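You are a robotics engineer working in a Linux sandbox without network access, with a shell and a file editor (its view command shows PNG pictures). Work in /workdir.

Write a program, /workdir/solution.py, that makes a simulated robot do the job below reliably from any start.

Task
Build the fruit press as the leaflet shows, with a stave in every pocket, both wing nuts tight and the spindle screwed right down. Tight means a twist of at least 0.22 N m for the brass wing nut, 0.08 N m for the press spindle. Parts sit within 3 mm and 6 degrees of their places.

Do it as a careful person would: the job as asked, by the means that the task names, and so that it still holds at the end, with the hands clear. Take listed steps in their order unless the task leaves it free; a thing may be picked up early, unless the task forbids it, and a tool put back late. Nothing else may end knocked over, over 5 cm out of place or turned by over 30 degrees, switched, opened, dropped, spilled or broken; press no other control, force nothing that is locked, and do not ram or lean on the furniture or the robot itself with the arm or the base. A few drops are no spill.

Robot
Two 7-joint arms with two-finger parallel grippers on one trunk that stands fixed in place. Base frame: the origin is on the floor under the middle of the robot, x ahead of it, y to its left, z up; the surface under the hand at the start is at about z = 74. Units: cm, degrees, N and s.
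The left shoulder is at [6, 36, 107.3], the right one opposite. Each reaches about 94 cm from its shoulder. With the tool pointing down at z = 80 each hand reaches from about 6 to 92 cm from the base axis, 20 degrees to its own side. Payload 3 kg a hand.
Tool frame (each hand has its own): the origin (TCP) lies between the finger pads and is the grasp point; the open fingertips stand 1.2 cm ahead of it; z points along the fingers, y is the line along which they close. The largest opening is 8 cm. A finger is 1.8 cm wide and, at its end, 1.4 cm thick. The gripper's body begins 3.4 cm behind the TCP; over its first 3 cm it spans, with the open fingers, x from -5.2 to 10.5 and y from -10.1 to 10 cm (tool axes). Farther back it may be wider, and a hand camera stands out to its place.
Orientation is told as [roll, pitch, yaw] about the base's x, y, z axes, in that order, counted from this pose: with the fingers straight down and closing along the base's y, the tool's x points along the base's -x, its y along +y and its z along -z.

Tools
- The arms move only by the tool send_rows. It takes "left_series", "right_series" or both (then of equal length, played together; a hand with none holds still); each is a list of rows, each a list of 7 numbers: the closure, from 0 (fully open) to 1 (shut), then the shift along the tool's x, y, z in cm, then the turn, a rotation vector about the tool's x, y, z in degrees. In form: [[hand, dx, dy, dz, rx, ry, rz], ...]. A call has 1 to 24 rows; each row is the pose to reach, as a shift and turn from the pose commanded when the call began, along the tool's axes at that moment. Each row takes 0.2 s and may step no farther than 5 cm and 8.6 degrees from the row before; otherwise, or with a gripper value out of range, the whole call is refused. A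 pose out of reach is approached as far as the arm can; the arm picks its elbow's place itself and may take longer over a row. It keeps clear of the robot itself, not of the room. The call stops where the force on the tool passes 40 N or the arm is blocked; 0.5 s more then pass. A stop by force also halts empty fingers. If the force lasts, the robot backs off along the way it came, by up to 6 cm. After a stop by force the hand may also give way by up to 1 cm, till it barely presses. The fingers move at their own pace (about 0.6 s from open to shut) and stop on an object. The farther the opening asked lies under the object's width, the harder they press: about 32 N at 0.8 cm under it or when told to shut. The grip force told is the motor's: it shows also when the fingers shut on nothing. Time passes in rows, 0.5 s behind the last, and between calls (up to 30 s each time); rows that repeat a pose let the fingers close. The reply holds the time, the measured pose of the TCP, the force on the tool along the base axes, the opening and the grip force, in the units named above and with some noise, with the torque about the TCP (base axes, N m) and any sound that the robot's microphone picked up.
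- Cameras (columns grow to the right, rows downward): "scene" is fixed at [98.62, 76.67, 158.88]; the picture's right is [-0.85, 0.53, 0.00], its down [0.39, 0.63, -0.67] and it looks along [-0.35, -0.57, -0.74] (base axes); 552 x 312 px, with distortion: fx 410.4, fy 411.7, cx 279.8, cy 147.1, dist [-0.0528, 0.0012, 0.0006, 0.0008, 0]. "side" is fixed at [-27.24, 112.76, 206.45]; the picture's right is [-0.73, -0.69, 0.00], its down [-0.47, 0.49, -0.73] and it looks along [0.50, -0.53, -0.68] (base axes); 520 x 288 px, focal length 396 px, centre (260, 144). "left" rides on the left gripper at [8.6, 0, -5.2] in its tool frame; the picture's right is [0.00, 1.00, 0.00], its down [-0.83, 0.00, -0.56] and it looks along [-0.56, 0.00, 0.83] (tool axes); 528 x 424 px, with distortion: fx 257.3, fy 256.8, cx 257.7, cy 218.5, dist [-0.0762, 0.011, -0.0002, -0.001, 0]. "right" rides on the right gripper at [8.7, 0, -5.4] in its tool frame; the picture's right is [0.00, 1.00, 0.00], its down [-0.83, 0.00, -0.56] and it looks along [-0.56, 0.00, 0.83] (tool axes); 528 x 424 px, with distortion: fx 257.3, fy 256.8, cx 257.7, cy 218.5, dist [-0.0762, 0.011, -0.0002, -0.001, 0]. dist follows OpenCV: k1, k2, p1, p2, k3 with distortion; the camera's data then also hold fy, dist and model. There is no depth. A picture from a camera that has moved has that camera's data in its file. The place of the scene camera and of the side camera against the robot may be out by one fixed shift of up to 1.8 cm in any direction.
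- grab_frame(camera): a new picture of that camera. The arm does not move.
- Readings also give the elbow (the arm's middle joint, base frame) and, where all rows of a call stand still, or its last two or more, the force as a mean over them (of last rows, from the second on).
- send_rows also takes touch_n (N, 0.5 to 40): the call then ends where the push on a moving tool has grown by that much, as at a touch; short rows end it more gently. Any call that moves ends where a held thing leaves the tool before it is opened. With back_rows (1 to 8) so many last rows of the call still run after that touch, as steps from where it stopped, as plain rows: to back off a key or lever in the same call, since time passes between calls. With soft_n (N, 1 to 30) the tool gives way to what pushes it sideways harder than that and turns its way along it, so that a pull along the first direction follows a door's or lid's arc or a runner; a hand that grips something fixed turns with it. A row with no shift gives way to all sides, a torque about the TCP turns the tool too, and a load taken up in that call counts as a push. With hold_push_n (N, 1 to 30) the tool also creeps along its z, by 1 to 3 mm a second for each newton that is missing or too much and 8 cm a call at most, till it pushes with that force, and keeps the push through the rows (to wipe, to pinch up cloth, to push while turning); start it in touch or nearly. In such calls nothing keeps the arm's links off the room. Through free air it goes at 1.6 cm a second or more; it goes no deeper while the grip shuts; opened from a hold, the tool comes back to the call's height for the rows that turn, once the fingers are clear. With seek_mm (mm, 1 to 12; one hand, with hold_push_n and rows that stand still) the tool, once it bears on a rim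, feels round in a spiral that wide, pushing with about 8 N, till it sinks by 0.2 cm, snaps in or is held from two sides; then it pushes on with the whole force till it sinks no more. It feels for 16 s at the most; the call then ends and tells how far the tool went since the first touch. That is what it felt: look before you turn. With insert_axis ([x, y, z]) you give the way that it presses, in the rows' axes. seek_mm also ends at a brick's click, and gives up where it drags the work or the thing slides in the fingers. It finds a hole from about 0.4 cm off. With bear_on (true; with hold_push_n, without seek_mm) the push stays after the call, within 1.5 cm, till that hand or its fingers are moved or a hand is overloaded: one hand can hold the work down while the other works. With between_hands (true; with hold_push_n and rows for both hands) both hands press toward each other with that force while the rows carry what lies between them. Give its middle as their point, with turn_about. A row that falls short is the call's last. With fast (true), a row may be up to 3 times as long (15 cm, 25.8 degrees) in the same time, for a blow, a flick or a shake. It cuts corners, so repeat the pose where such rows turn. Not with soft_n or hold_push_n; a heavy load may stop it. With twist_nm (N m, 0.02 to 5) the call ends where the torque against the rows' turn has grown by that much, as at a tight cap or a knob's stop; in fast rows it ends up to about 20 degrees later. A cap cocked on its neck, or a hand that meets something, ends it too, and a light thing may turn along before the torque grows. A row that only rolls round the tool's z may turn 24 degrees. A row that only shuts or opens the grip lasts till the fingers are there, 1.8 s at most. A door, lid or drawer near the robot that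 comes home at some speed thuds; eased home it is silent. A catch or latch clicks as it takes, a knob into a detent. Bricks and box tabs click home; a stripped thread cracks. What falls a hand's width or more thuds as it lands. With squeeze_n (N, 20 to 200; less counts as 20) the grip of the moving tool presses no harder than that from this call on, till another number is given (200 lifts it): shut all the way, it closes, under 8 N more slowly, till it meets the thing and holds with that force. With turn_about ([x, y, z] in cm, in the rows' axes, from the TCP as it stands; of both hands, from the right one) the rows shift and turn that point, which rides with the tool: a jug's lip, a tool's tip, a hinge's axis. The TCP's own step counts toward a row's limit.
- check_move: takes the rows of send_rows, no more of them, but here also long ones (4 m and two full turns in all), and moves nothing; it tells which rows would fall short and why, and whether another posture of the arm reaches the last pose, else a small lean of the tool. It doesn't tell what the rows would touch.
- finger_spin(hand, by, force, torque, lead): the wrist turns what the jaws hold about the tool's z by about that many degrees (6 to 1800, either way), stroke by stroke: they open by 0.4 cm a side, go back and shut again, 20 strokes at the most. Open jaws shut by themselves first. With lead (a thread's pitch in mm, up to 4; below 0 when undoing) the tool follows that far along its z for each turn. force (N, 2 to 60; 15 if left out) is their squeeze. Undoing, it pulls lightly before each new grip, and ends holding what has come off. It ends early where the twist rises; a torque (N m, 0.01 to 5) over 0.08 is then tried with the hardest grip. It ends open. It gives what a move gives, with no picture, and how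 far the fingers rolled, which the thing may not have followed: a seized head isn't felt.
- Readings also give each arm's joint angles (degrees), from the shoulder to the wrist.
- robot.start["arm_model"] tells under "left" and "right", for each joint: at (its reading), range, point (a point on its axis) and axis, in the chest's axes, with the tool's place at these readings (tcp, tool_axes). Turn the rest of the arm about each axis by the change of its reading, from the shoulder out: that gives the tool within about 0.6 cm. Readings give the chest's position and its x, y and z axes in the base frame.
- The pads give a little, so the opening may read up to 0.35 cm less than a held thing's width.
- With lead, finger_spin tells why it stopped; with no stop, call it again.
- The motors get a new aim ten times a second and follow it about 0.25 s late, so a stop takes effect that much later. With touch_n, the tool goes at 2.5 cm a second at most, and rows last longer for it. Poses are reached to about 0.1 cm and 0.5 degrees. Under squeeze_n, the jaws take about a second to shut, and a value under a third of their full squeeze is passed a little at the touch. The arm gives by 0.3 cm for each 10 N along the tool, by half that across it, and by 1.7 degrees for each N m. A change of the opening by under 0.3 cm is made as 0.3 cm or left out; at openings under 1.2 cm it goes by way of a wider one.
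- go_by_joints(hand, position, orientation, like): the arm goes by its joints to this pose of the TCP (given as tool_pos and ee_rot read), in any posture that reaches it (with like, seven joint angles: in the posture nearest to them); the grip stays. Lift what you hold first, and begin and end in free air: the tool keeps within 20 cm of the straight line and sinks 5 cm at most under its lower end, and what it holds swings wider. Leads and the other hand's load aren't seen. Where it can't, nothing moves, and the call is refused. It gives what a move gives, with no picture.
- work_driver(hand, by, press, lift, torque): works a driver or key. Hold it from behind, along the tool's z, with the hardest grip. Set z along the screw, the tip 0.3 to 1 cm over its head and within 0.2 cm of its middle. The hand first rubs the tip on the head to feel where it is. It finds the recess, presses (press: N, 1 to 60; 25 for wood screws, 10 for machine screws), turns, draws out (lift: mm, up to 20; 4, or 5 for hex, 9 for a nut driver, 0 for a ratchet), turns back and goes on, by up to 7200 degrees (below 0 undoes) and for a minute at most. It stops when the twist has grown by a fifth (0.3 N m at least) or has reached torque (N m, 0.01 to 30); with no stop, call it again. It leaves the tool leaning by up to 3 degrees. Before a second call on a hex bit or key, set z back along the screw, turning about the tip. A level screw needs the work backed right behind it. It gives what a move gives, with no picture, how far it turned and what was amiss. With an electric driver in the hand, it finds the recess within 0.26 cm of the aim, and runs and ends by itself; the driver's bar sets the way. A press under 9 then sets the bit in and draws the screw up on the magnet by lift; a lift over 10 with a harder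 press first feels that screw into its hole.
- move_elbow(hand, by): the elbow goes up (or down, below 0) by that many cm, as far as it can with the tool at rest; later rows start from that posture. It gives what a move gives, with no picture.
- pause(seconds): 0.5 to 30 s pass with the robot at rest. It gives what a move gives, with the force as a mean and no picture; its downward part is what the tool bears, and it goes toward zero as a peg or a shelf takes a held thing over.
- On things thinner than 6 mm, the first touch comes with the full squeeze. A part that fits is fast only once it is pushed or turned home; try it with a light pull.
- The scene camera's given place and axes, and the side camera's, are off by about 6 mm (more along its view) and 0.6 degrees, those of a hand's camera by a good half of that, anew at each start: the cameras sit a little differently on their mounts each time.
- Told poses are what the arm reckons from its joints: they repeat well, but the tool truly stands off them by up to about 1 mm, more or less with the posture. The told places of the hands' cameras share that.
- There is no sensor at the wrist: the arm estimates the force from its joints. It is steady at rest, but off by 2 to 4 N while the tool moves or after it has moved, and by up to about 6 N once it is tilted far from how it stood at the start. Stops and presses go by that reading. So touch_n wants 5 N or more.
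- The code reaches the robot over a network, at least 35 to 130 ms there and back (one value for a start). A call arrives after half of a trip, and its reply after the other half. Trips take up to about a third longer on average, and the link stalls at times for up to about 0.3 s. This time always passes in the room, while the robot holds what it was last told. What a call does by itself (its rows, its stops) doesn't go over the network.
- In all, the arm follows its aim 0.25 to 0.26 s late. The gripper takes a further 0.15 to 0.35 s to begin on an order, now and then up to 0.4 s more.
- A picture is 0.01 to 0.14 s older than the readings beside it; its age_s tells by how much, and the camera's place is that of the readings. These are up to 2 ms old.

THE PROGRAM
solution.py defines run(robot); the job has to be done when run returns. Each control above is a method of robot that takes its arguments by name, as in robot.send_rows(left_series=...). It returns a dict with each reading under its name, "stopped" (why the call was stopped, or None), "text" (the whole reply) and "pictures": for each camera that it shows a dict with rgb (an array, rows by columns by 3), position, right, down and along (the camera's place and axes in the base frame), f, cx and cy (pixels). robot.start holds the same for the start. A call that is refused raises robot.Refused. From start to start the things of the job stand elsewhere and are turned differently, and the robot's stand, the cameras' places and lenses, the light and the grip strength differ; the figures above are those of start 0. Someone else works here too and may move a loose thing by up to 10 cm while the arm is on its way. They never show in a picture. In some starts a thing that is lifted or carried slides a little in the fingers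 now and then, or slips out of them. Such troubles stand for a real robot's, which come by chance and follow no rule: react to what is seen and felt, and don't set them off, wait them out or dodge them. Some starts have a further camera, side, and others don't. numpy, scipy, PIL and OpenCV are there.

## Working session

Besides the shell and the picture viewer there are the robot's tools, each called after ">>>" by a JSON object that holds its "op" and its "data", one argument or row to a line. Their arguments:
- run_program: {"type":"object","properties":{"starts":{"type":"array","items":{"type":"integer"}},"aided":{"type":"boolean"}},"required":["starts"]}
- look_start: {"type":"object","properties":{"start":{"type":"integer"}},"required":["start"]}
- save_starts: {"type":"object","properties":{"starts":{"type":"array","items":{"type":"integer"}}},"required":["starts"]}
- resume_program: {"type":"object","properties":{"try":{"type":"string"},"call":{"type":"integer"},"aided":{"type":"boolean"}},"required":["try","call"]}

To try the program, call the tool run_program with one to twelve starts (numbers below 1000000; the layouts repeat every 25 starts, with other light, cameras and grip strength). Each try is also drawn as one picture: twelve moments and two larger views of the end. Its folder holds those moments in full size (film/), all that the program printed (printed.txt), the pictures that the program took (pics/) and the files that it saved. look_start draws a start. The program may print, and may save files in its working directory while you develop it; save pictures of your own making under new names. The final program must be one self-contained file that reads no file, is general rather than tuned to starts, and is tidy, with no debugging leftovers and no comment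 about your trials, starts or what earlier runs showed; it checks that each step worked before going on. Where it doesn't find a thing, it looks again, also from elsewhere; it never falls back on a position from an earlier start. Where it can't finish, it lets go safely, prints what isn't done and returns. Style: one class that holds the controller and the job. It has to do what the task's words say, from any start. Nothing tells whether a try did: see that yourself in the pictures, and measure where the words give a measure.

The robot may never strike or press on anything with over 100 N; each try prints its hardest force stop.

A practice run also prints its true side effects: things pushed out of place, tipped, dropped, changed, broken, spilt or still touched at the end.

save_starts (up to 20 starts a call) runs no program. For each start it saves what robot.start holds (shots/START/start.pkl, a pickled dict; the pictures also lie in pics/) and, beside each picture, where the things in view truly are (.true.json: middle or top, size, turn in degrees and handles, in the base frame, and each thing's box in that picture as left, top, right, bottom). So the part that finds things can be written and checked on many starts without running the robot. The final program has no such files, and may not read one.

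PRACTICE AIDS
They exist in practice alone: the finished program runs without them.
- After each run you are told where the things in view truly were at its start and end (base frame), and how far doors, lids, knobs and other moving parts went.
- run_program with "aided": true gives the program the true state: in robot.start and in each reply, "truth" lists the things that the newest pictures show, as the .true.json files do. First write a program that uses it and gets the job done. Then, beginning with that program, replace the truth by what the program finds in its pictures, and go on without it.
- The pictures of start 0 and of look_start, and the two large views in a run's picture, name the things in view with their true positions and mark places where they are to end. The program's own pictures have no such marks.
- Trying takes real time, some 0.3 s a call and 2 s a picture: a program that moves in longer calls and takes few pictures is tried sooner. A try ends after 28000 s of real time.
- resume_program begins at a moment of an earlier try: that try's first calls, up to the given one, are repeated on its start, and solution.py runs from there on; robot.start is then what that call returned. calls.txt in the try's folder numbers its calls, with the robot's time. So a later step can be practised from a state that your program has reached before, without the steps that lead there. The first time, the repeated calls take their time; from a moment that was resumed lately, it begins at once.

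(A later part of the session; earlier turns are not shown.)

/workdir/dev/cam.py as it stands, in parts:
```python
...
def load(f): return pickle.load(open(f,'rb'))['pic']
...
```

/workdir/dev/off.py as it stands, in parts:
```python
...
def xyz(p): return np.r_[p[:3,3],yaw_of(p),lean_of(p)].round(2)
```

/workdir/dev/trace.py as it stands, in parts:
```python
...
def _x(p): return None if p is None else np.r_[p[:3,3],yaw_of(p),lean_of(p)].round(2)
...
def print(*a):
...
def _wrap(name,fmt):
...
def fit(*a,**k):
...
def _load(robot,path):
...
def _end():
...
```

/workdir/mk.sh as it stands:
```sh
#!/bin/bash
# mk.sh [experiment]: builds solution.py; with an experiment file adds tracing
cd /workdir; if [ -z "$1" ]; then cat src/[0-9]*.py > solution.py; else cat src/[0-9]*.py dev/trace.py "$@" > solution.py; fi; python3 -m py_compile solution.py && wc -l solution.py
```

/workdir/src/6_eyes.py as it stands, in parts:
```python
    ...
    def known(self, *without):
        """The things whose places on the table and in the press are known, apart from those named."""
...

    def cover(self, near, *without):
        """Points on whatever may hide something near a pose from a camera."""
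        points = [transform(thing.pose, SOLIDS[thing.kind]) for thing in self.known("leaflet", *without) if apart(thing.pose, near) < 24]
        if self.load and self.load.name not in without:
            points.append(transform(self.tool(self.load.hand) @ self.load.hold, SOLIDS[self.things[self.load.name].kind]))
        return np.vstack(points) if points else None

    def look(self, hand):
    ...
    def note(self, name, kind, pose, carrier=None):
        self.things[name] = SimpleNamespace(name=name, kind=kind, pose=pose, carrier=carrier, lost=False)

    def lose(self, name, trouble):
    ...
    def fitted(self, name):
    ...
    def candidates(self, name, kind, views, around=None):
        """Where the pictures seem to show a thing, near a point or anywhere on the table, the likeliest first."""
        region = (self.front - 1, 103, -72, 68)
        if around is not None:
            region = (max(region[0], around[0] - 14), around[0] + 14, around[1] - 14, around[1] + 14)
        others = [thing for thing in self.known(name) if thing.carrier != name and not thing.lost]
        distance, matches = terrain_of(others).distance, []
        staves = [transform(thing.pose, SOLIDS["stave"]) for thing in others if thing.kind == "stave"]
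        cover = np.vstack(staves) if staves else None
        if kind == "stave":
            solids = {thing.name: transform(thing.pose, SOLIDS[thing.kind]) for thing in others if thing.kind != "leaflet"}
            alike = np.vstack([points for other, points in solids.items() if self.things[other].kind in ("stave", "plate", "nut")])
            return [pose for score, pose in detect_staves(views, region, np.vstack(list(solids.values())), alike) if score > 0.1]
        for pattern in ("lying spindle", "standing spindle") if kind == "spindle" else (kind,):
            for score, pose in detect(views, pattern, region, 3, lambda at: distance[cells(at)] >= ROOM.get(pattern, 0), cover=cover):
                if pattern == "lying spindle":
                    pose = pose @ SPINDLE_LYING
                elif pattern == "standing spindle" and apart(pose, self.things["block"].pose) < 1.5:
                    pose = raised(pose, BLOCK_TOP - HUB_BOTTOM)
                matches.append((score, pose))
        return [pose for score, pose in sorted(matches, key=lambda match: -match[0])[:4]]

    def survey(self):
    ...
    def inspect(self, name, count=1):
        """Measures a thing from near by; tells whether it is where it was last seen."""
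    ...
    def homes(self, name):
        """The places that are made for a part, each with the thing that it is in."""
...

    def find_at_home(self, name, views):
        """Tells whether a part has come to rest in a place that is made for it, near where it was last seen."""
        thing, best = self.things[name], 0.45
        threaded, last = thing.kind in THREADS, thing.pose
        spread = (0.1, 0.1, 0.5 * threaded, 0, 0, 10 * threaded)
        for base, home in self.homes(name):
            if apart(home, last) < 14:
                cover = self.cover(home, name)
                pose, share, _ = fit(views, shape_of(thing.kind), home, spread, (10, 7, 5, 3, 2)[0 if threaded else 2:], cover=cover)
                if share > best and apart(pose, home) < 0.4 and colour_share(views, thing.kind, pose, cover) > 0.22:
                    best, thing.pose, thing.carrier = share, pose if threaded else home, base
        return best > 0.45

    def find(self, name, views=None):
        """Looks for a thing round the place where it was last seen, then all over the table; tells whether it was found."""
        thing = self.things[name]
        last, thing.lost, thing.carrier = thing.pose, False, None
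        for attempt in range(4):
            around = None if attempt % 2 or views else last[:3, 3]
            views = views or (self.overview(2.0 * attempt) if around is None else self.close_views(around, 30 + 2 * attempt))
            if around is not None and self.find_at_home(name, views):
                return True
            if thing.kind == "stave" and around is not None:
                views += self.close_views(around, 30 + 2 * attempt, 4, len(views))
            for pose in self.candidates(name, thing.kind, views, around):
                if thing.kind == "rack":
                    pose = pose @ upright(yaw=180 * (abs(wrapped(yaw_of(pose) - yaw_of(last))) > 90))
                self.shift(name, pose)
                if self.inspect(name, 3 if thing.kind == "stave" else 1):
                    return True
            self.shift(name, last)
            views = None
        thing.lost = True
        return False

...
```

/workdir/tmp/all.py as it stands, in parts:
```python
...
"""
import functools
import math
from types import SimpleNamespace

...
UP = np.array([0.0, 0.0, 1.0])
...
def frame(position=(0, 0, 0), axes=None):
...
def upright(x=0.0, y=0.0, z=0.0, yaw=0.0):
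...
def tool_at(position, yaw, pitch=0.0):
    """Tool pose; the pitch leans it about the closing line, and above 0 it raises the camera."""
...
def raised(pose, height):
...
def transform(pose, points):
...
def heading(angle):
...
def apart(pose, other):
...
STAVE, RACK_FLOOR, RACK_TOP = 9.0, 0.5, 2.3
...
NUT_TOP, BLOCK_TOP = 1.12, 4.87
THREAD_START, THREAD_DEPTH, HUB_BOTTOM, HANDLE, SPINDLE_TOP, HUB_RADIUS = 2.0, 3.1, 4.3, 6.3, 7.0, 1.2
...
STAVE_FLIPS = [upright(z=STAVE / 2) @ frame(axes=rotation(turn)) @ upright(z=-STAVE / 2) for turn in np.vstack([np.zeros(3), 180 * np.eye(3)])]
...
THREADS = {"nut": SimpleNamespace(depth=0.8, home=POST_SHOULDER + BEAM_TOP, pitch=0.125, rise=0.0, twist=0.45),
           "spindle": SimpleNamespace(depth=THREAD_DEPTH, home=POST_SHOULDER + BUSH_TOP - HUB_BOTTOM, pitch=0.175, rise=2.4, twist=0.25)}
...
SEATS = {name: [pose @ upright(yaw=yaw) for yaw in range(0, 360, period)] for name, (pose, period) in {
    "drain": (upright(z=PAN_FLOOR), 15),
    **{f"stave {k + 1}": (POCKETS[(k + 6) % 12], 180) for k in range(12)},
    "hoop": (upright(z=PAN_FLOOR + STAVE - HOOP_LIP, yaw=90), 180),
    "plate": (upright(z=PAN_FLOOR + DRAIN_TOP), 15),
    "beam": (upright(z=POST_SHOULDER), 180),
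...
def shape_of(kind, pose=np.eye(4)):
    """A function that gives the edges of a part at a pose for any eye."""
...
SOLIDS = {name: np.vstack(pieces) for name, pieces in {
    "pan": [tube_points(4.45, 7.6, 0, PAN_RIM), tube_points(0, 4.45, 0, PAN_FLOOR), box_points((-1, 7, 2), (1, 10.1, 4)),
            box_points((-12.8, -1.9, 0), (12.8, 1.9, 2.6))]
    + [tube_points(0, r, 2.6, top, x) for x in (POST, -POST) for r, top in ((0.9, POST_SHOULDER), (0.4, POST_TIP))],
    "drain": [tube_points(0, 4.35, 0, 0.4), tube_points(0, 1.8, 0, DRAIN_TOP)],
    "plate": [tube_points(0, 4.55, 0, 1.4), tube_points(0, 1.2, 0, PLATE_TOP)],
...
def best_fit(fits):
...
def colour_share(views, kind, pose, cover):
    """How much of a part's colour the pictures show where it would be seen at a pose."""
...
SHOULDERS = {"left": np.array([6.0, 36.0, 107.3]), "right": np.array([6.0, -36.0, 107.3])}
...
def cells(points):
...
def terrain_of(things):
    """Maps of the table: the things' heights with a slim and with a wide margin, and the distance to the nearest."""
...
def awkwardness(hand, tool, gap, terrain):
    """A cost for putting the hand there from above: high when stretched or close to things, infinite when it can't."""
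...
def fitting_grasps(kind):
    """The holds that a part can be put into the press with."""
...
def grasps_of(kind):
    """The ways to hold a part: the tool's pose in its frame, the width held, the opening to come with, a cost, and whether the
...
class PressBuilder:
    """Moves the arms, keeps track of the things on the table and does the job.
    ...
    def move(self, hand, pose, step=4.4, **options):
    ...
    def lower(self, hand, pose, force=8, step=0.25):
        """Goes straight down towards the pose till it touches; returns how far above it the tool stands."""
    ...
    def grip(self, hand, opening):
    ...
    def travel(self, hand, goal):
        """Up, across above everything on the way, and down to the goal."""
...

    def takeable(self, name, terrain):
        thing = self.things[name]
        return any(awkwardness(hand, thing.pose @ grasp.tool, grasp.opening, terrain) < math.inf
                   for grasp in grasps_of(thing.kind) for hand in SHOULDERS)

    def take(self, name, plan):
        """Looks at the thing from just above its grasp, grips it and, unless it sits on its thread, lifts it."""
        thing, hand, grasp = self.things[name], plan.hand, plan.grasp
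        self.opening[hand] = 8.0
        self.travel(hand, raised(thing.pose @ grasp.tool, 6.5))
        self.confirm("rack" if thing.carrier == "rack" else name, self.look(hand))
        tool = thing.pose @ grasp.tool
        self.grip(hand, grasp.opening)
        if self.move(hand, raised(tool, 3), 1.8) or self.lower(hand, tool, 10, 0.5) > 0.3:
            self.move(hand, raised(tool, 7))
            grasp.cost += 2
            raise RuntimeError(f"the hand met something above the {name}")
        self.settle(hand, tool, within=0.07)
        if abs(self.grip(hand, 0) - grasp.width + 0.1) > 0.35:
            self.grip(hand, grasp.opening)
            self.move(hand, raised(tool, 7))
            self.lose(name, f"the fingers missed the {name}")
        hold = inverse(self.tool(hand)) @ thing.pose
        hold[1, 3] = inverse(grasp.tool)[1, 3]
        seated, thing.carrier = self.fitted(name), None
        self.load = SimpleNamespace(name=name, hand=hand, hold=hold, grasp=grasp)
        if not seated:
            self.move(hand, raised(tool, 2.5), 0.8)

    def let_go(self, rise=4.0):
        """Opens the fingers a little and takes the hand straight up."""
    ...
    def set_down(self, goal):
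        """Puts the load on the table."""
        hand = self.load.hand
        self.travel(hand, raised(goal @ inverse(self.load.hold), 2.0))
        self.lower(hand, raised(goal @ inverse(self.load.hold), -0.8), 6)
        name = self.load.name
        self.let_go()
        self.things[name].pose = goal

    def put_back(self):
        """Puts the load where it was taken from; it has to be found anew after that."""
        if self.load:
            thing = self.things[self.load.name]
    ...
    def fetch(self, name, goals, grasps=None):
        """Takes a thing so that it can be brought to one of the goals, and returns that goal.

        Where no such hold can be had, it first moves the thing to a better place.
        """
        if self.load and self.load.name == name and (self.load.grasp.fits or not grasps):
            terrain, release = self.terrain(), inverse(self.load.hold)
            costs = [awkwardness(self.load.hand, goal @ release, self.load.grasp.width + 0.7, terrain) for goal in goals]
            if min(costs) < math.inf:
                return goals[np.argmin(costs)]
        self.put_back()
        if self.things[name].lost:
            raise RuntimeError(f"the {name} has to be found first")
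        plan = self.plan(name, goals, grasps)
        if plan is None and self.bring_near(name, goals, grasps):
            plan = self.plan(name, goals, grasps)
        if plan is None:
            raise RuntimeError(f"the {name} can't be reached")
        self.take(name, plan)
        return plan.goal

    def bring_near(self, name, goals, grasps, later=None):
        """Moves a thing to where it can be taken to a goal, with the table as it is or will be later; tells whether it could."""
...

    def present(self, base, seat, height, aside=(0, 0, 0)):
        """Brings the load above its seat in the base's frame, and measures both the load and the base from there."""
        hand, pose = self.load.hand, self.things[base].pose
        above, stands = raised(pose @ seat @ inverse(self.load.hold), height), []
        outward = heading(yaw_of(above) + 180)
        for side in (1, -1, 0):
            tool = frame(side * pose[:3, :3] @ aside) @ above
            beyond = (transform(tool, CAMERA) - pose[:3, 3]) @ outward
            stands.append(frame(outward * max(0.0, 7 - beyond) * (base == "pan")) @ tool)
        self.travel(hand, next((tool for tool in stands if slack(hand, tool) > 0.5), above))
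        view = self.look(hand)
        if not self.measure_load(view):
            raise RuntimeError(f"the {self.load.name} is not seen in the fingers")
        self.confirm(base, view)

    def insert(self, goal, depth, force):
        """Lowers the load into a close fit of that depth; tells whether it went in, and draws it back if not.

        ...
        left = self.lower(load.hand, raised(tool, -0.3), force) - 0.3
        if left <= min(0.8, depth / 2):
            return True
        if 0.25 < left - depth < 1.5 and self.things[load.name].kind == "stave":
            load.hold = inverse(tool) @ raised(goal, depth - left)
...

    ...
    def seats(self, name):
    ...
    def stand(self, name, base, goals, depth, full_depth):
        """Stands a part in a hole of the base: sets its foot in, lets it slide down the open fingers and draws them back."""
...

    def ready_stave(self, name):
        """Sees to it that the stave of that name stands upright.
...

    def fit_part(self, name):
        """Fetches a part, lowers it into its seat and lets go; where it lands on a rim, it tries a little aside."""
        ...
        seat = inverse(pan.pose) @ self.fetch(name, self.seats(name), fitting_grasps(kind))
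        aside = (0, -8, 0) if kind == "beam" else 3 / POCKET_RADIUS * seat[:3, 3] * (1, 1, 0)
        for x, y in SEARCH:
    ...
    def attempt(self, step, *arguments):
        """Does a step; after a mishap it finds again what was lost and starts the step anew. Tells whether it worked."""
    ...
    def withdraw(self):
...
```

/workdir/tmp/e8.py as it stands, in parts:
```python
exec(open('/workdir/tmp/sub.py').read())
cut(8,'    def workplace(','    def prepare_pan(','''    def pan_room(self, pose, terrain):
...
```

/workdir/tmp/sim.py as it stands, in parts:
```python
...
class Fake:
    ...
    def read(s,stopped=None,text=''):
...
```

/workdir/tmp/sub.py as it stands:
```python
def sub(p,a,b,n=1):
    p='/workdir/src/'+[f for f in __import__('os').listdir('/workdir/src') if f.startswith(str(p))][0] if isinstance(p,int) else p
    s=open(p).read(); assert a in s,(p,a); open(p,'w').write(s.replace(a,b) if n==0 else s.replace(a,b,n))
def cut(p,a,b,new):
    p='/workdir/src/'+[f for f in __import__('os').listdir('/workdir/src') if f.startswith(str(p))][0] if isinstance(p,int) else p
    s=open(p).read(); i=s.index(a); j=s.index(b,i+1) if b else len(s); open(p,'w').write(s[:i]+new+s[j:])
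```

```bash
cd /workdir; cp -r src tmp/src_037; python3 - <<'E'
exec(open('/workdir/tmp/sub.py').read())
# handling
cut(7,'    def takeable(self','    def take(self','''    def takeable(self, name, terrain, shift=(0, 0, 0)):
        thing = self.things[name]
        return any(awkwardness(hand, frame(shift) @ thing.pose @ grasp.tool, grasp.opening, terrain) < math.inf
                   for grasp in grasps_of(thing.kind) for hand in SHOULDERS)

''')
sub(7,'''            grasp.cost += 2
''','''            grasp.cost, thing.misses = grasp.cost + 2, thing.misses + 1
''')
sub(7,'''            self.move(hand, raised(tool, 7))
            self.lose(name, f"the fingers missed''','''            self.move(hand, raised(tool, 7))
            thing.misses += 1
            self.lose(name, f"the fingers missed''')
sub(6,'carrier=carrier, lost=False)','carrier=carrier, lost=False, misses=0)')
sub(7,'''        plan = self.plan(name, goals, grasps)
        if plan is None and self.bring_near''','''        if not self.things[name].carrier and not self.takeable(name, self.terrain(name)):
            self.drag_clear(name)
        plan = self.plan(name, goals, grasps)
        if plan is None and self.bring_near''')
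sub(7,'''    def present(self''','''    def plan_drag(self, name):
        """A hand, its pose with the shut fingers on top of a thing, and a free way to where the thing can be taken; or None."""
        thing, terrain = self.things[name], self.terrain(name)
        points, presses = transform(thing.pose, SOLIDS[thing.kind]), []
        for z in {"stave": (STAVE / 2, 1.2, STAVE - 1.2), "spindle": (HANDLE - 1,)}.get(thing.kind, (1,)):
            spot = transform(thing.pose, UP * z)
            spot[2] = points[np.linalg.norm(points[:, :2] - spot[:2], axis=1) < 1.2, 2].max(initial=0)
            tools = [(tool_at(spot + UP * (heading(abs(pitch)) @ (1.2, 0.9, 0)), yaw, pitch), abs(pitch) / 15)
                     for yaw in range(0, 360, 15) for pitch in (0, 20, 35, -15)]
            presses += [(cost + awkwardness(hand, tool, 0.0, terrain), hand, tool) for tool, cost in tools for hand in SHOULDERS]
        presses = sorted((press for press in presses if press[0] < math.inf), key=lambda press: press[0])

        def clashes(shift):
            x, y, z = (points + shift).T
            return ((terrain.slim[cells(points + shift)] > z + 0.3) | (x < self.front + 1) | (y < self.sides[0]) | (y > self.sides[1])).sum()

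        for length, angle in itertools.product(range(4, 26, 3), range(0, 360, 15)):
            way = np.arange(length + 1)[:, None] * heading(angle)
            if max(map(clashes, way)) <= clashes(way[0]) and all(self.takeable(name, terrain, shift) for shift in way[[-3, -1]]):
                for _, hand, tool in presses:
                    if all(awkwardness(hand, frame(shift) @ tool, 0.0, terrain) < math.inf for shift in way):
                        return hand, tool, way[-1]
        return None

    def drag_clear(self, name):
        """Drags a thing that no grasp reaches out into the open."""
        plan = self.plan_drag(name)
        if plan is None:
            raise RuntimeError(f"the {name} is boxed in")
        hand, tool, shift = plan
        self.travel(hand, raised(tool, 3))
        self.grip(hand, 0)
        if self.lower(hand, raised(tool, -0.7), 6) < 1.4:
            self.move(hand, frame(shift) @ self.aim[hand], 0.6, free=False, hold_push_n=8)
            self.shift(name, frame((self.tool(hand) - tool)[:3, 3] * (1, 1, 0)) @ self.things[name].pose)
        self.aim[hand] = self.tool(hand)
        self.move(hand, raised(self.aim[hand], 4), 1.5)
        self.grip(hand, 8)
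        if not self.inspect(name, 3):
            self.lose(name, f"the {name} did not follow the fingers")

    def present(self''')
sub(1,'import functools\n','import functools\nimport itertools\n')
sub(7,'def insert(self, goal, depth, force):','def insert(self, goal, depth, force):')
sub(7,'''        if left <= min(0.8, depth / 2):
            return True
        if 0.25 < left - depth < 1.5 and self.things[load.name].kind == "stave":''','''        kind = self.things[load.name].kind
        if left <= (0.3 if kind == "hoop" else min(0.8, depth / 2)):
            return True
        if kind == "stave" and 0.25 < left - depth < 1.5:''')
# job
cut(8,'    def ready_stave(self','    def fit_part(self','''    def choose_stave(self, name):
        """Gives the name to the loose stave that is easiest to have; tells whether that one can go straight into its pocket."""
        self.put_back()
        loose = sorted((thing for thing in self.known() if thing.kind == "stave" and thing.carrier != "pan"), key=lambda thing: thing.misses)
        strays = [thing for thing in loose if not thing.carrier]
        for thing in strays:
            if self.gap_to(["pan"], transform(thing.pose, SOLIDS["stave"])) < 1:
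                self.bring_near(thing.name, None, None)
        ready = next((thing for thing in loose if self.plan(thing.name, self.seats(name), fitting_grasps("stave"))), None)
        named = self.things[name]
        chosen = ready or max(strays, key=lambda thing: self.takeable(thing.name, self.terrain(thing.name)), default=named)
        named.name, chosen.name = chosen.name, name
        self.things.update({thing.name: thing for thing in (named, chosen)})
        return bool(ready)

    def ready_stave(self, name):
        """Sees to it that the stave of that name stands upright: when only fallen ones are left, one is stood in the rack."""
        held = self.load and self.load.name == name
        if self.load.grasp.fits if held else self.fitted(name) or self.choose_stave(name):
            return
        if not held and not self.things[name].lost and not self.inspect(name, 3):
            self.lose(name, f"the {name} is not where it was seen")
        depth, others = 1.2, [thing.name for thing in self.known(name) if thing.kind == "stave"]
        goals = [raised(pose, RACK_TOP - RACK_FLOOR - depth) @ flip for base, pose in self.homes(name)
                 if base == "rack" and self.gap_to(others, pose[None, :3, 3]) > 2 for flip in STAVE_FLIPS]
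        self.stand(name, "rack", goals, depth, RACK_TOP - RACK_FLOOR)
        if not self.find(name) or not self.things[name].carrier:
            raise RuntimeError(f"the {name} does not stand in the rack")

''')
sub(6,'''    def cover(self, near''','''    def gap_to(self, names, points):
        """How near the points come to the things of those names, seen from above."""
        return terrain_of([self.things[name] for name in names]).distance[cells(points)].min()

    def cover(self, near''')
sub(8,'''                self.let_go()
                return self.note(name, kind, pan.pose @ seat, "pan")
''','''                self.let_go()
                self.note(name, kind, pan.pose @ seat, "pan")
                if not self.shown_at(name, pan.pose @ seat, [self.look(hand)])[1]:
                    self.lose(name, f"the {name} is not seen in its place")
                return
''')
sub(8,'''        aside = (0, -8, 0) if kind''','''        hand, aside = self.load.hand, (0, -8, 0) if kind''')
cut(6,'    def find_at_home(self','    def find(self','''    def shown_at(self, name, home, views):
        """A part's pose in a place that is made for it, and how well the pictures show it there; 0 if they don't."""
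        kind, cover = self.things[name].kind, self.cover(home, name)
        threaded = kind in THREADS
        spread = (0.1, 0.1, 0.5 * threaded, 0, 0, 10 * threaded)
        pose, share, _ = fit(views, shape_of(kind), home, spread, (10, 7, 5, 3, 2)[0 if threaded else 2:], cover=cover)
        shown = share > 0.45 and apart(pose, home) < 0.4 and colour_share(views, kind, pose, cover) > 0.22
        return pose if threaded else home, share * shown

    def find_at_home(self, name, views):
        """Tells whether a part has come to rest in a place that is made for it, near where it was last seen."""
        thing = self.things[name]
        pose, share, base = best_fit([(None, 0, None)] + [(*self.shown_at(name, home, views), base)
                                                          for base, home in self.homes(name) if apart(home, thing.pose) < 14])
        if share:
            thing.pose, thing.carrier = pose, base
        return share > 0

''')
sub(6,'''            region = (max(region[0], around[0] - 14), around[0] + 14, around[1] - 14, around[1] + 14)''','''            region = (max(region[0], around[0] - 17), around[0] + 17, around[1] - 17, around[1] + 17)''')
sub(6,'''                    pose = raised(pose, BLOCK_TOP - HUB_BOTTOM)
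''','''                    pose = raised(pose, BLOCK_TOP - HUB_BOTTOM)
                elif pattern == "standing spindle" and apart(pose, self.things["block"].pose) > 8:
                    continue
''')
E
cat >> dev/trace.py <<'E'
_wrap('shown_at',lambda s,r,n,h,v:f"    shown_at {n} {r[1]:.2f} colour {colour_share(v,s.things[n].kind,r[0],s.cover(h,n)):.2f}")
_wrap('plan_drag',lambda s,r,n:f"  DRAG {n} at {_x(s.things[n].pose)} "+(f"{r[0]} {_x(r[1])} {r[2]}" if r else 'NONE'))
_gr=PressBuilder.grip
def _grip(s,h,o):
    r=_gr(s,h,o)
    if o==0: print(f"    grip {r}")
    return r
PressBuilder.grip=_grip
E
sed -i "s/        if not hasattr(t,'carrier'): t.carrier=.*/        t.misses=getattr(t,'misses',0)/" dev/trace.py
cat > tmp/u7.py <<'E'
exec(open('/workdir/dev/off.py').read())
for r,st in (('1','stave11'),('2','stave10'),('3','stave11'),('5','stave10')):
    b=PressBuilder.__new__(PressBuilder); b.__dict__.update(pickle.load(open(f'runs/037_start{r}/state_fit_part{st}.pkl','rb')))
    for t in b.things.values():
        if t.kind=='stave' and not t.carrier:
            t0=time.time(); tk=b.takeable(t.name,b.terrain(t.name)); p=b.plan_drag(t.name); print(r,t.name,xyz(t.pose@upright(z=4.5)),tk,p and (p[0],xyz(p[1]),p[2]),round(time.time()-t0,1))
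E
python3 tmp/u7.py; for s in 1 2 3 5; do grep "STATE fit_partstave1[01] " runs/037_start$s/log.txt; done
```

```text
1 stave 12 [  61.92   27.83   75.1  -222.14   90.  ] False ('left', array([ 59.48,  30.04,  77.4 , -60.  ,   0.  ]), array([4., 0., 0.])) 0.2
2 stave 11 [  57.96   29.26   75.1  -228.74   90.  ] False ('left', array([ 57.96,  29.26,  77.4 , -60.  ,   0.  ]), array([4., 0., 0.])) 0.2
2 stave 12 [53.   26.11 74.45 65.26 90.  ] True None 0.5
3 stave 12 [ 52.41   5.71  74.45 -98.69  90.  ] False ('left', array([ 49.75,   3.76,  76.29, -30.  ,  15.  ]), array([-2.828,  2.828,  0.   ])) 0.4
5 stave 11 [  53.21   23.89   74.45 -112.72   90.  ] False ('left', array([ 56.26,  25.15,  76.1 , -90.  ,   0.  ]), array([ 3.464, -2.   ,  0.   ])) 0.4
5 stave 12 [ 67.63  26.2   74.45 -81.84  90.  ] True ('left', array([ 65.65,  23.56,  76.1 , -60.  ,   0.  ]), array([4., 0., 0.])) 0.2
== STATE fit_partstave10 after call 538
== STATE fit_partstave11 after call 555
== STATE fit_partstave10 after call 444
== STATE fit_partstave11 after call 533
== STATE fit_partstave10 after call 441
== STATE fit_partstave11 after call 461
== STATE fit_partstave10 after call 436
== STATE fit_partstave11 after call 526
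```

```bash
cd /workdir; python3 - <<'E'
exec(open('/workdir/tmp/sub.py').read())
cut(7,'    def takeable(self','    def take(self','''    def takeable(self, name, terrain):
        thing = self.things[name]
        return any(awkwardness(hand, thing.pose @ grasp.tool, grasp.opening, terrain) < math.inf
                   for grasp in grasps_of(thing.kind) for hand in SHOULDERS)

''')
cut(7,'    def plan_drag(self','    def drag_clear(self','''    def presses(self, name, terrain):
        """The ways to set shut fingers on top of a thing, as pairs of hand and pose, the easiest first."""
        thing, presses = self.things[name], []
        points = transform(thing.pose, SOLIDS[thing.kind])
        for k, z in enumerate({"stave": (STAVE / 2, 1.2, STAVE - 1.2), "spindle": (HANDLE - 1,)}.get(thing.kind, (1,))):
            spot = transform(thing.pose, UP * z)
            spot[2] = points[np.linalg.norm(points[:, :2] - spot[:2], axis=1) < 1.2, 2].max(initial=0)
            for hand, yaw, pitch in itertools.product(SHOULDERS, range(0, 360, 15), (0, 20, 35, -15)):
                tool = tool_at(spot + UP * (heading(abs(pitch)) @ (1.2, 0.9, 0)), yaw, pitch)
                presses.append((min(k, 1) + abs(pitch) / 15 + awkwardness(hand, tool, 0.0, terrain), hand, tool))
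        return [press[1:] for press in sorted(presses, key=lambda press: press[0]) if press[0] < math.inf]

    def plan_drag(self, name):
        """A hand, its pose on top of a thing, and a free shift to where the thing can be taken; or None."""
        thing, terrain = self.things[name], self.terrain(name)
        points, presses = transform(thing.pose, SOLIDS[thing.kind]), self.presses(name, terrain)

        def clashes(shift):
            x, y, z = (points + shift).T
            return ((terrain.slim[cells(points + shift)] > z + 0.3) | (x < self.front + 1) | (y < self.sides[0]) | (y > self.sides[1])).sum()

        best, choice = math.inf, None
        for length, angle in itertools.product(range(4, 26, 3), range(0, 360, 15)):
            way = np.arange(length + 1)[:, None] * heading(angle)
            if length / 3 >= best or max(map(clashes, way)) > clashes(way[0]):
                continue
            plans = [self.plan(name, [pose], pose=pose, terrain=terrain) for pose in (frame(shift) @ thing.pose for shift in way[[-3, -1]])]
            cost = length / 3 + max(plan.cost if plan else math.inf for plan in plans)
            for hand, tool in presses if cost < best else ():
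                if all(awkwardness(hand, frame(shift) @ tool, 0.0, terrain) < math.inf for shift in way):
                    best, choice = cost, (hand, tool, way[-1])
                    break
        return choice

''')
E
python3 tmp/u7.py
cat > dev/x8.py <<'E'
def run(robot):
    import glob
    me=np.array(robot.start['left_tool_pos']); best=None
    for f in glob.glob('/workdir/runs/037_start*/state_*.pkl'):
        a=_pk.load(open(f,'rb'))['aim']; e=np.linalg.norm(a['left'][:3,3]-me)+np.linalg.norm(a['right'][:3,3]-robot.start['right_tool_pos'])
        if best is None or e<best[0]: best=(e,f)
    print(best); _bi.print(best); b=_load(robot,best[1]); b.things={n:t for n,t in b.things.items()}
    try:
        for n in [n for n in SEATS if not b.fitted(n)][:STOP]:
            if not b.attempt(b.fasten if b.things[n].kind in THREADS else b.fit_part,n): break
        b.withdraw()
    except Exception: print(_tb.format_exc())
    _end()
STOP=5
E
cat dev/x5.py 2>/dev/null | head -12; ./mk.sh dev/x8.py
```

```text
1 stave 12 [  61.92   27.83   75.1  -222.14   90.  ] False ('left', array([ 61.92,  27.83,  77.4 , -75.  ,   0.  ]), array([6.761, 1.812, 0.   ])) 1.0
2 stave 11 [  57.96   29.26   75.1  -228.74   90.  ] False ('left', array([ 57.96,  29.26,  77.4 , -60.  ,   0.  ]), array([7., 0., 0.])) 0.6
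2 stave 12 [53.   26.11 74.45 65.26 90.  ] True None 0.6
3 stave 12 [ 52.41   5.71  74.45 -98.69  90.  ] False ('left', array([ 49.75,   3.76,  76.29, -30.  ,  15.  ]), array([-3.864, -1.035,  0.   ])) 1.1
5 stave 11 [  53.21   23.89   74.45 -112.72   90.  ] False ('left', array([  53.21,   23.89,   76.1 , -105.  ,    0.  ]), array([ 6.062, -3.5  ,  0.   ])) 1.1
5 stave 12 [ 67.63  26.2   74.45 -81.84  90.  ] True ('left', array([ 67.63,  26.2 ,  76.1 , -60.  ,   0.  ]), array([-2.828, -2.828,  0.   ])) 1.3
def run(robot):
    b=_load(robot,'/workdir/runs/032_start0/state_fastenspindle.pkl'); _C[0]=771
    try:
        th=b.things['spindle']; h='left'; print(_x(th.pose))
        def side():
            for turn in (0,40):
                v=b.look_at(h,transform(b.things['pan'].pose,UP*16.5),16,turn,0,(-30,-20))
        def tq(n=8):
            T=[]
            for _ in range(n): b.send(h,[np.eye(4)]); T.append(b.reading[h+'_torque'][2])
            return f'{np.mean(T):.2f}+-{np.std(T):.2f}'
        side(); print(b.reading['text'])
1874 solution.py
```

>>> {"op": "resume_program", "data": {
  "try": "037_start1",
  "call": 555,
  "aided": true
}}

```text
start 1: the program ran to its end; ended at 1432 s after 298 calls; force stops 1, the hardest at 40 N; side effects: none; picture: runs/038_start1/film.png
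truly, at the start (base frame, cm): press pan middle [76.0, 16.2, 81.7], turned 172.0 degrees; drain plate middle [82.6, 38.7, 75.3], turned 58.0 degrees; beech stave middle [56.8, 51.6, 79.0], turned -84.0 degrees; beech stave middle [57.3, 46.2, 79.0], turned -84.0 degrees; beech stave middle [57.9, 40.8, 79.0], turned -84.0 degrees; beech stave middle [58.5, 35.5, 79.0], turned -84.0 degrees; beech stave middle [61.8, 52.1, 79.0], turned -84.0 degrees; beech stave middle [62.3, 46.7, 79.0], turned -84.0 degrees; beech stave middle [62.9, 41.3, 79.0], turned -84.0 degrees; beech stave middle [63.4, 36.0, 79.0], turned -84.0 degrees; beech stave middle [66.7, 52.6, 79.0], turned -84.0 degrees; beech stave middle [67.3, 47.2, 79.0], turned -84.0 degrees; beech stave middle [67.9, 41.9, 79.0], turned -84.0 degrees; beech stave middle [68.4, 36.5, 79.0], turned -84.0 degrees; red hoop middle [86.7, -17.6, 74.8], turned 12.0 degrees; pressure plate middle [77.6, 61.4, 76.7], turned -75.0 degrees
truly, at the end (base frame, cm): press pan middle [65.9, 11.9, 81.7], turned 138.0 degrees; drain plate middle [65.0, 10.9, 78.3], turned 48.0 degrees; beech stave middle [64.8, 16.2, 81.5], turned 3.0 degrees; beech stave middle [67.5, 15.6, 81.5], turned -27.0 degrees; beech stave middle [62.2, 15.4, 81.5], turned -147.0 degrees; beech stave middle [69.5, 13.8, 81.5], turned -57.0 degrees; beech stave middle [70.3, 11.3, 81.5], turned -87.0 degrees; beech stave middle [69.7, 8.6, 81.5], turned -117.0 degrees; beech stave middle [67.9, 6.6, 81.5], turned -147.0 degrees; beech stave middle [65.3, 5.8, 81.5], turned 3.0 degrees; beech stave middle [62.7, 6.3, 81.5], turned -27.0 degrees; beech stave middle [60.7, 8.1, 81.5], turned -57.0 degrees; beech stave middle [59.8, 10.8,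 81.5], turned -87.0 degrees; beech stave middle [60.4, 13.4, 81.5], turned -117.0 degrees; red hoop middle [65.1, 11.1, 85.4], turned 138.0 degrees; pressure plate middle [65.0, 11.0, 82.3], turned -132.0 degrees
(np.float64(0.08835995163452032), '/workdir/runs/037_start1/state_fit_partstave11.pkl')
Trouble: the stave 12 did not follow the fingers.
```

>>> {"op": "resume_program", "data": {
  "try": "037_start2",
  "call": 444,
  "aided": true
}}

```text
start 2: the program ran to its end; ended at 1064 s after 232 calls; force stops 0; side effects: none; picture: runs/039_start2/film.png
truly, at the start (base frame, cm): press pan middle [73.9, 14.1, 81.7], turned 104.0 degrees; drain plate middle [74.4, 41.5, 75.3], turned -178.0 degrees; beech stave middle [51.7, 51.4, 79.0], turned -90.0 degrees; beech stave middle [51.7, 46.0, 79.0], turned -90.0 degrees; beech stave middle [51.7, 40.6, 79.0], turned -90.0 degrees; beech stave middle [51.7, 35.2, 79.0], turned -90.0 degrees; beech stave middle [56.7, 51.4, 79.0], turned -90.0 degrees; beech stave middle [56.7, 46.0, 79.0], turned -90.0 degrees; beech stave middle [56.7, 40.6, 79.0], turned -90.0 degrees; beech stave middle [56.7, 35.2, 79.0], turned -90.0 degrees; beech stave middle [61.7, 51.4, 79.0], turned -90.0 degrees; beech stave middle [61.7, 46.0, 79.0], turned -90.0 degrees; beech stave middle [61.7, 40.6, 79.0], turned -90.0 degrees; beech stave middle [61.7, 35.2, 79.0], turned -90.0 degrees; red hoop middle [80.0, -16.4, 74.8], turned 141.0 degrees; pressure plate middle [86.9, 50.2, 76.7], turned 20.0 degrees
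truly, at the end (base frame, cm): press pan middle [61.6, 11.3, 81.7], turned 134.0 degrees; drain plate middle [60.7, 10.5, 78.3], turned 151.0 degrees; beech stave middle [63.4, 15.0, 81.5], turned -31.0 degrees; beech stave middle [65.3, 13.0, 81.5], turned -61.0 degrees; beech stave middle [58.2, 15.0, 81.5], turned -151.0 degrees; beech stave middle [66.0, 10.4, 81.5], turned -91.0 degrees; beech stave middle [65.3, 7.8, 81.5], turned -120.0 degrees; beech stave middle [63.4, 5.9, 81.5], turned -151.0 degrees; beech stave middle [60.7, 5.2, 81.5], turned -1.0 degrees; beech stave middle [60.8, 15.7, 81.5], turned 0.0 degrees; beech stave middle [58.1, 5.9, 81.5], turned -31.0 degrees; beech stave middle [56.2, 7.9, 81.5], turned -61.0 degrees; beech stave middle [55.5, 10.5, 81.5], turned -91.0 degrees; beech stave middle [56.2, 13.1, 81.5], turned -121.0 degrees; red hoop middle [60.8, 10.4, 85.4], turned 134.0 degrees; pressure plate middle [60.8, 10.4, 82.3], turned 109.0 degrees
(np.float64(0.08069376997744987), '/workdir/runs/037_start2/state_fit_partstave10.pkl')
```

>>> {"op": "resume_program", "data": {
  "try": "037_start3",
  "call": 461,
  "aided": true
}}

```text
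start 3: the program ran to its end; ended at 1119 s after 227 calls; force stops 0; side effects: none; picture: runs/040_start3/film.png
truly, at the start (base frame, cm): press pan middle [60.8, -0.5, 81.7], turned 81.0 degrees; drain plate middle [79.1, 25.3, 75.3], turned -111.0 degrees; beech stave middle [49.7, 34.8, 79.0], turned -83.0 degrees; beech stave middle [50.4, 29.4, 79.0], turned -83.0 degrees; beech stave middle [51.0, 24.1, 79.0], turned -83.0 degrees; beech stave middle [51.7, 18.7, 79.0], turned -83.0 degrees; beech stave middle [54.7, 35.4, 79.0], turned -83.0 degrees; beech stave middle [55.3, 30.1, 79.0], turned -83.0 degrees; beech stave middle [56.0, 24.7, 79.0], turned -83.0 degrees; beech stave middle [56.7, 19.3, 79.0], turned -83.0 degrees; beech stave middle [59.7, 36.0, 79.0], turned -83.0 degrees; beech stave middle [60.3, 30.7, 79.0], turned -83.0 degrees; beech stave middle [61.0, 25.3, 79.0], turned -83.0 degrees; beech stave middle [61.6, 19.9, 79.0], turned -83.0 degrees; red hoop middle [78.4, -31.2, 74.8], turned 85.0 degrees; pressure plate middle [76.4, 42.7, 76.7], turned 64.0 degrees
truly, at the end (base frame, cm): press pan middle [60.8, -0.5, 81.7], turned 81.0 degrees; drain plate middle [59.6, -0.3, 78.3], turned -120.0 degrees; beech stave middle [63.9, 2.7, 81.5], turned -54.0 degrees; beech stave middle [64.8, 0.2, 81.5], turned -85.0 degrees; beech stave middle [64.4, -2.5, 81.5], turned -114.0 degrees; beech stave middle [62.7, -4.6, 81.5], turned -144.0 degrees; beech stave middle [60.2, -5.6, 81.5], turned 6.0 degrees; beech stave middle [57.5, -5.1, 81.5], turned -24.0 degrees; beech stave middle [61.8, 4.5, 81.5], turned -24.0 degrees; beech stave middle [55.4, -3.4, 81.5], turned -54.0 degrees; beech stave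 middle [54.4, -0.9, 81.5], turned -84.0 degrees; beech stave middle [54.8, 1.8, 81.5], turned -114.0 degrees; beech stave middle [56.5, 3.9, 81.5], turned -144.0 degrees; beech stave middle [59.1, 4.9, 81.5], turned 6.0 degrees; red hoop middle [59.6, -0.3, 85.4], turned -99.0 degrees; pressure plate middle [59.6, -0.3, 82.3], turned 40.0 degrees
(np.float64(0.0875187742969695), '/workdir/runs/037_start3/state_fit_partstave11.pkl')
```

>>> {"op": "resume_program", "data": {
  "try": "037_start5",
  "call": 436,
  "aided": true
}}

```text
start 5: the program ran to its end; ended at 1062 s after 250 calls; force stops 0; side effects: none; picture: runs/041_start5/film.png
truly, at the start (base frame, cm): press pan middle [50.7, 12.7, 81.7], turned -170.0 degrees; drain plate middle [68.1, 31.5, 75.3], turned 149.0 degrees; beech stave middle [41.9, 43.2, 79.0], turned -70.0 degrees; beech stave middle [43.8, 38.1, 79.0], turned -70.0 degrees; beech stave middle [45.6, 33.0, 79.0], turned -70.0 degrees; beech stave middle [47.4, 27.9, 79.0], turned -70.0 degrees; beech stave middle [46.6, 44.9, 79.0], turned -70.0 degrees; beech stave middle [48.5, 39.8, 79.0], turned -70.0 degrees; beech stave middle [50.3, 34.7, 79.0], turned -70.0 degrees; beech stave middle [52.1, 29.6, 79.0], turned -70.0 degrees; beech stave middle [51.3, 46.6, 79.0], turned -70.0 degrees; beech stave middle [53.2, 41.5, 79.0], turned -70.0 degrees; beech stave middle [55.0, 36.4, 79.0], turned -70.0 degrees; beech stave middle [56.8, 31.3, 79.0], turned -70.0 degrees; red hoop middle [63.1, -14.5, 74.8], turned 92.0 degrees; pressure plate middle [70.5, 45.4, 76.7], turned 161.0 degrees
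truly, at the end (base frame, cm): press pan middle [50.7, 12.7, 81.7], turned -170.0 degrees; drain plate middle [50.9, 11.5, 78.3], turned 156.0 degrees; beech stave middle [48.6, 16.2, 81.5], turned -155.0 degrees; beech stave middle [51.3, 16.7, 81.5], turned -4.0 degrees; beech stave middle [53.9, 15.8, 81.5], turned -35.0 degrees; beech stave middle [55.6, 13.7, 81.5], turned -65.0 degrees; beech stave middle [45.6, 11.9, 81.5], turned 85.0 degrees; beech stave middle [56.1, 11.0, 81.5], turned -94.0 degrees; beech stave middle [55.2, 8.6, 81.5], turned -125.0 degrees; beech stave middle [53.1, 6.7, 81.5], turned -155.0 degrees; beech stave middle [50.5, 6.2, 81.5], turned -4.0 degrees; beech stave middle [47.9, 7.1, 81.5], turned -35.0 degrees; beech stave middle [46.1, 9.2, 81.5], turned -65.0 degrees; beech stave middle [46.5, 14.4, 81.5], turned 55.0 degrees; red hoop middle [50.8, 11.5, 85.5], turned -170.0 degrees; pressure plate middle [50.9, 11.4, 82.3], turned 83.0 degrees
(np.float64(0.030124590430120654), '/workdir/runs/037_start5/state_fit_partstave10.pkl')
Trouble: the plate slipped out of the fingers.
```

```bash
cd /workdir; for r in 038_start1 039_start2 040_start3 041_start5; do echo "--- $r"; grep -E "DRAG|shown_at|Trouble|!!|took|in place" runs/$r/log.txt | cut -c1-165 | grep -v "shown_at.* 0.00" | head -30; done; grep -A8 DRAG runs/038_start1/log.txt | cut -c1-170 | head -12
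```

```text
--- 038_start1
  DRAG stave 12 at [ 58.59  30.84  75.1  -42.11  90.  ] left [ 61.92  27.82  77.4  -75.     0.  ] [6.76 1.81 0.  ]
      !! 12 send_rows ['stopped in row 14 (left hand): the force on the tool passed its limit at 40 N (the readings are from after the stop); the commanded pose is n
Trouble: the stave 12 did not follow the fingers.
  took stave 12 cost 1.5 at [60.87 31.36 74.45  2.87 90.  ] c68 t1025.6 l [ 64.18  28.33  77.79 -42.     0.2 ] F[-0.1, 2.1, 0.1] M[0.08, -0.11, -0.06] gap 2.11
  took stave 12 cost 0.4 at [55.59 71.32 74.45  3.14 90.  ] c81 t1047.8 l [ 61.5   66.08  78.11 -41.86  39.9 ] F[-1.6, 0.7, -1.6] M[0.2, -0.16, -0.2] gap 2.11
    shown_at stave 12 0.99 colour 0.94
  took stave 12 cost 2.1 at [  58.44   35.52   74.5  -264.14    0.  ] c111 t1095.1 l [ 58.45  35.57  85.73 -83.9    0.  ] F[-1.3, 1.0, -2.7] M[0.03, -0.01, 0.01] gap
    shown_at stave 12 0.89 colour 0.91
  took hoop cost 1.4 at [  86.77  -17.69   74.   -257.16    0.  ] c136 t1133.9 r [ 81.13 -17.45  78.17  87.5    0.14] F[0.8, 0.8, -2.1] M[0.08, 0.06, 0.02] gap 1.4
  took hoop cost 2.1 at [  78.84  -19.89   74.   -258.59    0.  ] c149 t1153.1 r [  77.3   -12.47   78.03 -258.8     0.14] F[0.7, 0.7, -2.5] M[0.06, 0.07, -0.14] gap
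    shown_at hoop 0.68 colour 0.89
  took plate cost 1.8 at [77.61 61.38 74.    0.    0.  ] c174 t1196.0 l [ 77.59  61.37  81.42 -30.2    0.32] F[-2.1, 2.3, -0.9] M[-0.09, -0.13, -0.05] gap 2.34
    shown_at plate 0.81 colour 0.48
  took beam cost 0.9 at [  76.56  -36.44   74.   -187.48    0.  ] c198 t1236.6 r [ 76.56 -36.47  78.21  -7.4    0.1 ] F[2.1, 1.3, -3.7] M[-0.03, 0.18, -0.16] gap 3.2
    shown_at beam 0.89 colour 0.75
  took first nut cost 2.0 at [  56.01  -26.56   74.   -156.82    0.  ] c221 t1272.6 r [ 56.02 -26.57  77.94  23.1    0.1 ] F[0.0, 0.4, -0.8] M[-0.02, -0.03, -0.1] ga
      !! 291 send_rows ['stopped in row 18 (right hand): the torque grew by the amount asked; the commanded pose is now the measured one']
--- 039_start2
  took stave 11 cost 2.1 at [48.68 24.5  74.45 65.86 90.  ] c18 t732.7 l [  49.7    24.93   78.13 -158.99   40.  ] F[0.2, -3.6, -0.8] M[0.29, 0.17, 0.26] gap 2.13
    shown_at stave 11 0.97 colour 0.95
  took stave 11 cost 1.8 at [  51.82   35.26   74.5  -269.66    0.  ] c81 t817.9 l [ 51.8   35.28  85.68 -89.4    0.2 ] F[-0.9, -0.4, -0.6] M[0.21, 0.05, 0.12] gap 0
    shown_at stave 11 0.83 colour 0.78
  took stave 12 cost 1.5 at [  60.88   25.89   75.1  -228.58   90.  ] c110 t861.5 l [ 57.92  29.3   77.85 -48.3    0.2 ] F[-0.9, -2.4, -0.2] M[0.32, 0.12, -0.03] gap
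  took stave 12 cost 0.4 at [74.25 26.52 75.1  86.5  90.  ] c124 t886.4 l [74.73 34.34 78.12 86.47 39.8 ] F[-3.2, 0.9, 0.8] M[0.26, -0.02, 0.08] gap 0.9
    shown_at stave 12 0.99 colour 0.90
  took stave 12 cost 2.1 at [61.91 35.32 74.5  89.92  0.  ] c151 t929.7 l [ 61.89  35.35  85.72 -90.1    0.1 ] F[-0.9, -0.7, 0.4] M[0.17, 0.16, -0.01] gap 0.85
    shown_at stave 12 0.71 colour 0.81
  took hoop cost 3.1 at [ 79.99 -16.39  74.    51.14   0.  ] c173 t963.8 r [ 75.2  -22.33  77.92  51.1    0.14] F[0.1, 1.5, -1.5] M[0.04, 0.04, -0.33] gap 1.97
    shown_at hoop 0.79 colour 0.85
  took plate cost 3.6 at [86.96 50.25 74.    0.    0.  ] c197 t1000.6 l [  87.01   50.24   81.32 -150.1    12.  ] F[0.2, -0.4, -1.0] M[0.09, 0.08, 0.0] gap 2.34
    shown_at plate 0.71 colour 0.75
  took beam cost 0.9 at [  78.69  -40.83   74.   -213.21    0.  ] c219 t1038.2 r [ 78.69 -40.84  78.19 -32.9    0.14] F[0.2, 0.9, -3.0] M[-0.04, 0.01, -0.23] gap 3.2
    shown_at beam 0.84 colour 0.75
--- 040_start3
  DRAG stave 12 at [ 56.03   8.45  74.45 -98.35  90.  ] left [ 49.77   3.79  76.29 -30.    15.  ] [-3.86 -1.04  0.  ]
  took stave 12 cost 0.3 at [45.4   2.15 74.45 81.48 90.  ] c34 t771.4 l [  46.3     2.76   78.19 -143.47   40.1 ] F[0.5, 1.8, -0.4] M[-0.33, 0.0, -0.12] gap 2.11
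    shown_at stave 12 0.94 colour 0.87
  took stave 12 cost 2.0 at [  50.86   24.32   74.5  -263.11    0.  ] c66 t820.2 l [ 50.87  24.32  85.65 -82.8    0.14] F[0.9, -0.3, -0.8] M[-0.2, 0.01, -0.09] gap 0
    shown_at stave 12 0.94 colour 0.85
  took hoop cost 2.0 at [  78.29  -31.15   74.   -184.93    0.  ] c87 t855.9 r [  70.69  -30.47   78.   -185.1     0.22] F[-0.9, -0.4, -3.2] M[0.03, -0.09, 0.05] gap
    shown_at hoop 0.78 colour 0.93
  took plate cost 1.8 at [76.38 42.76 74.    0.    0.  ] c111 t894.1 l [ 76.37  42.76  81.37 -45.     0.45] F[0.8, 0.1, -1.9] M[-0.24, 0.04, -0.04] gap 2.34
    shown_at plate 0.88 colour 0.61
  took beam cost 0.1 at [  78.15  -54.59   74.   -220.1     0.  ] c132 t930.5 r [ 78.18 -54.62  78.16 -40.     0.2 ] F[-0.6, 0.2, -5.0] M[-0.01, -0.11, 0.03] gap 3.1
    shown_at beam 0.86 colour 0.76
  took first nut cost 1.4 at [ 60.81 -37.96  74.     3.88   0.  ] c155 t963.7 r [ 60.83 -37.98  77.99   4.     0.1 ] F[-0.3, -0.3, -1.8] M[0.07, -0.18, 0.11] gap 1.5
      !! 223 send_rows ['stopped in row 17 (right hand): the torque grew by the amount asked; the commanded pose is now the measured one']
--- 041_start5
  took stave 11 cost 0.5 at [ 70.05  30.11  74.45 -81.58  90.  ] c21 t712.2 l [69.4  29.27 78.15 53.41 40.  ] F[0.1, 1.3, -0.8] M[-0.11, -0.06, 0.1] gap 2.12
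    shown_at stave 11 0.65 colour 0.85
  took stave 11 cost 1.7 at [  47.43   27.97   74.5  -250.26    0.  ] c83 t796.5 l [ 47.43  27.98  85.64 -70.3    0.22] F[-1.7, 0.7, 0.2] M[-0.09, -0.23, -0.04] gap 
    shown_at stave 11 0.90 colour 0.51
  DRAG stave 12 at [49.03 22.17 74.45 67.36 90.  ] left [  53.19   23.88   76.1  -105.      0.  ] [ 6.76 -1.81  0.  ]
  took stave 12 cost 0.4 at [  53.84   21.16   74.45 -112.74   90.  ] c130 t875.8 l [61.2  24.14 78.1  22.47 39.9 ] F[-0.9, 0.4, -2.0] M[-0.05, -0.03, -0.1] gap 2.12
    shown_at stave 12 0.94 colour 0.80
  took stave 12 cost 2.0 at [  47.42   27.95   74.5  -250.17    0.  ] c157 t920.3 l [ 47.46  27.94  85.67 -70.1    0.22] F[-2.4, 0.9, -0.9] M[-0.01, -0.3, -0.1] gap 
    shown_at stave 12 0.94 colour 0.77
  took hoop cost 2.9 at [ 63.06 -14.46  74.     2.45   0.  ] c176 t946.9 l [  55.38  -14.76   77.99 -177.7     0.2 ] F[-1.5, 1.4, -2.4] M[-0.15, -0.15, 0.15] gap 1.9
    shown_at hoop 0.79 colour 0.90
  took plate cost 1.9 at [70.53 45.38 74.    0.    0.  ] c195 t974.0 l [ 70.49  45.39  81.38 -29.9    0.14] F[-1.2, 0.1, -0.8] M[-0.01, -0.33, 0.02] gap 2.33
      !! 196 send_rows ['stopped in row 3 (left hand): the held thing left the tool; the commanded pose is now the measured one']
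Trouble: the plate slipped out of the fingers.
  took plate cost 1.9 at [69.79 44.89 74.    0.    0.  ] c214 t1000.6 l [ 69.75  44.88  81.37 -30.     0.14] F[-1.5, 1.1, -1.4] M[-0.12, -0.23, -0.02] gap 2.33
    shown_at plate 0.72 colour 0.57
  took beam cost 1.1 at [  63.46  -46.74   74.   -245.52    0.  ] c238 t1040.8 r [  63.41  -46.79   78.17 -245.7     0.2 ] F[0.6, 1.0, -2.5] M[-0.08, 0.0, -0.09] gap
    shown_at beam 0.91 colour 0.74
  DRAG stave 12 at [ 58.59  30.84  75.1  -42.11  90.  ] left [ 61.92  27.82  77.4  -75.     0.  ] [6.76 1.81 0.  ]
    grip 0.0
      !! 12 send_rows ['stopped in row 14 (left hand): the force on the tool passed its limit at 40 N (the readings are from after the stop); the commanded pose is now th
    lower left 0.77 err [-0.01 -0.  ] [ 0.12 -0.07 -0.  ] c12 t923.6 l [ 61.91  27.82  77.47 -75.     0.14] F[-0.1, -0.1, 0.6] M[0.26, -0.01, 0.04] gap 0.0 stop
     v6 fit share 0.11 moved [ 0.41 -0.37  0.45] [-1.78 -0.77  2.  ] 
     v6 fit share 0.12 moved [ 0.08 -0.34 -0.03] [-9.04 -0.77 -3.35] 
     v6 fit share 0.06 moved [-0.23  0.17 -0.21] [ 19.45 -19.24   4.8 ] 
     v6 fit share 0.08 moved [ 0.26 -0.47 -0.65] [15.4  -0.33 -2.62] 
     v6 fit share 0.09 moved [ 0.07 -0.32 -0.5 ] [ 9.27  6.71 -4.63] 
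```

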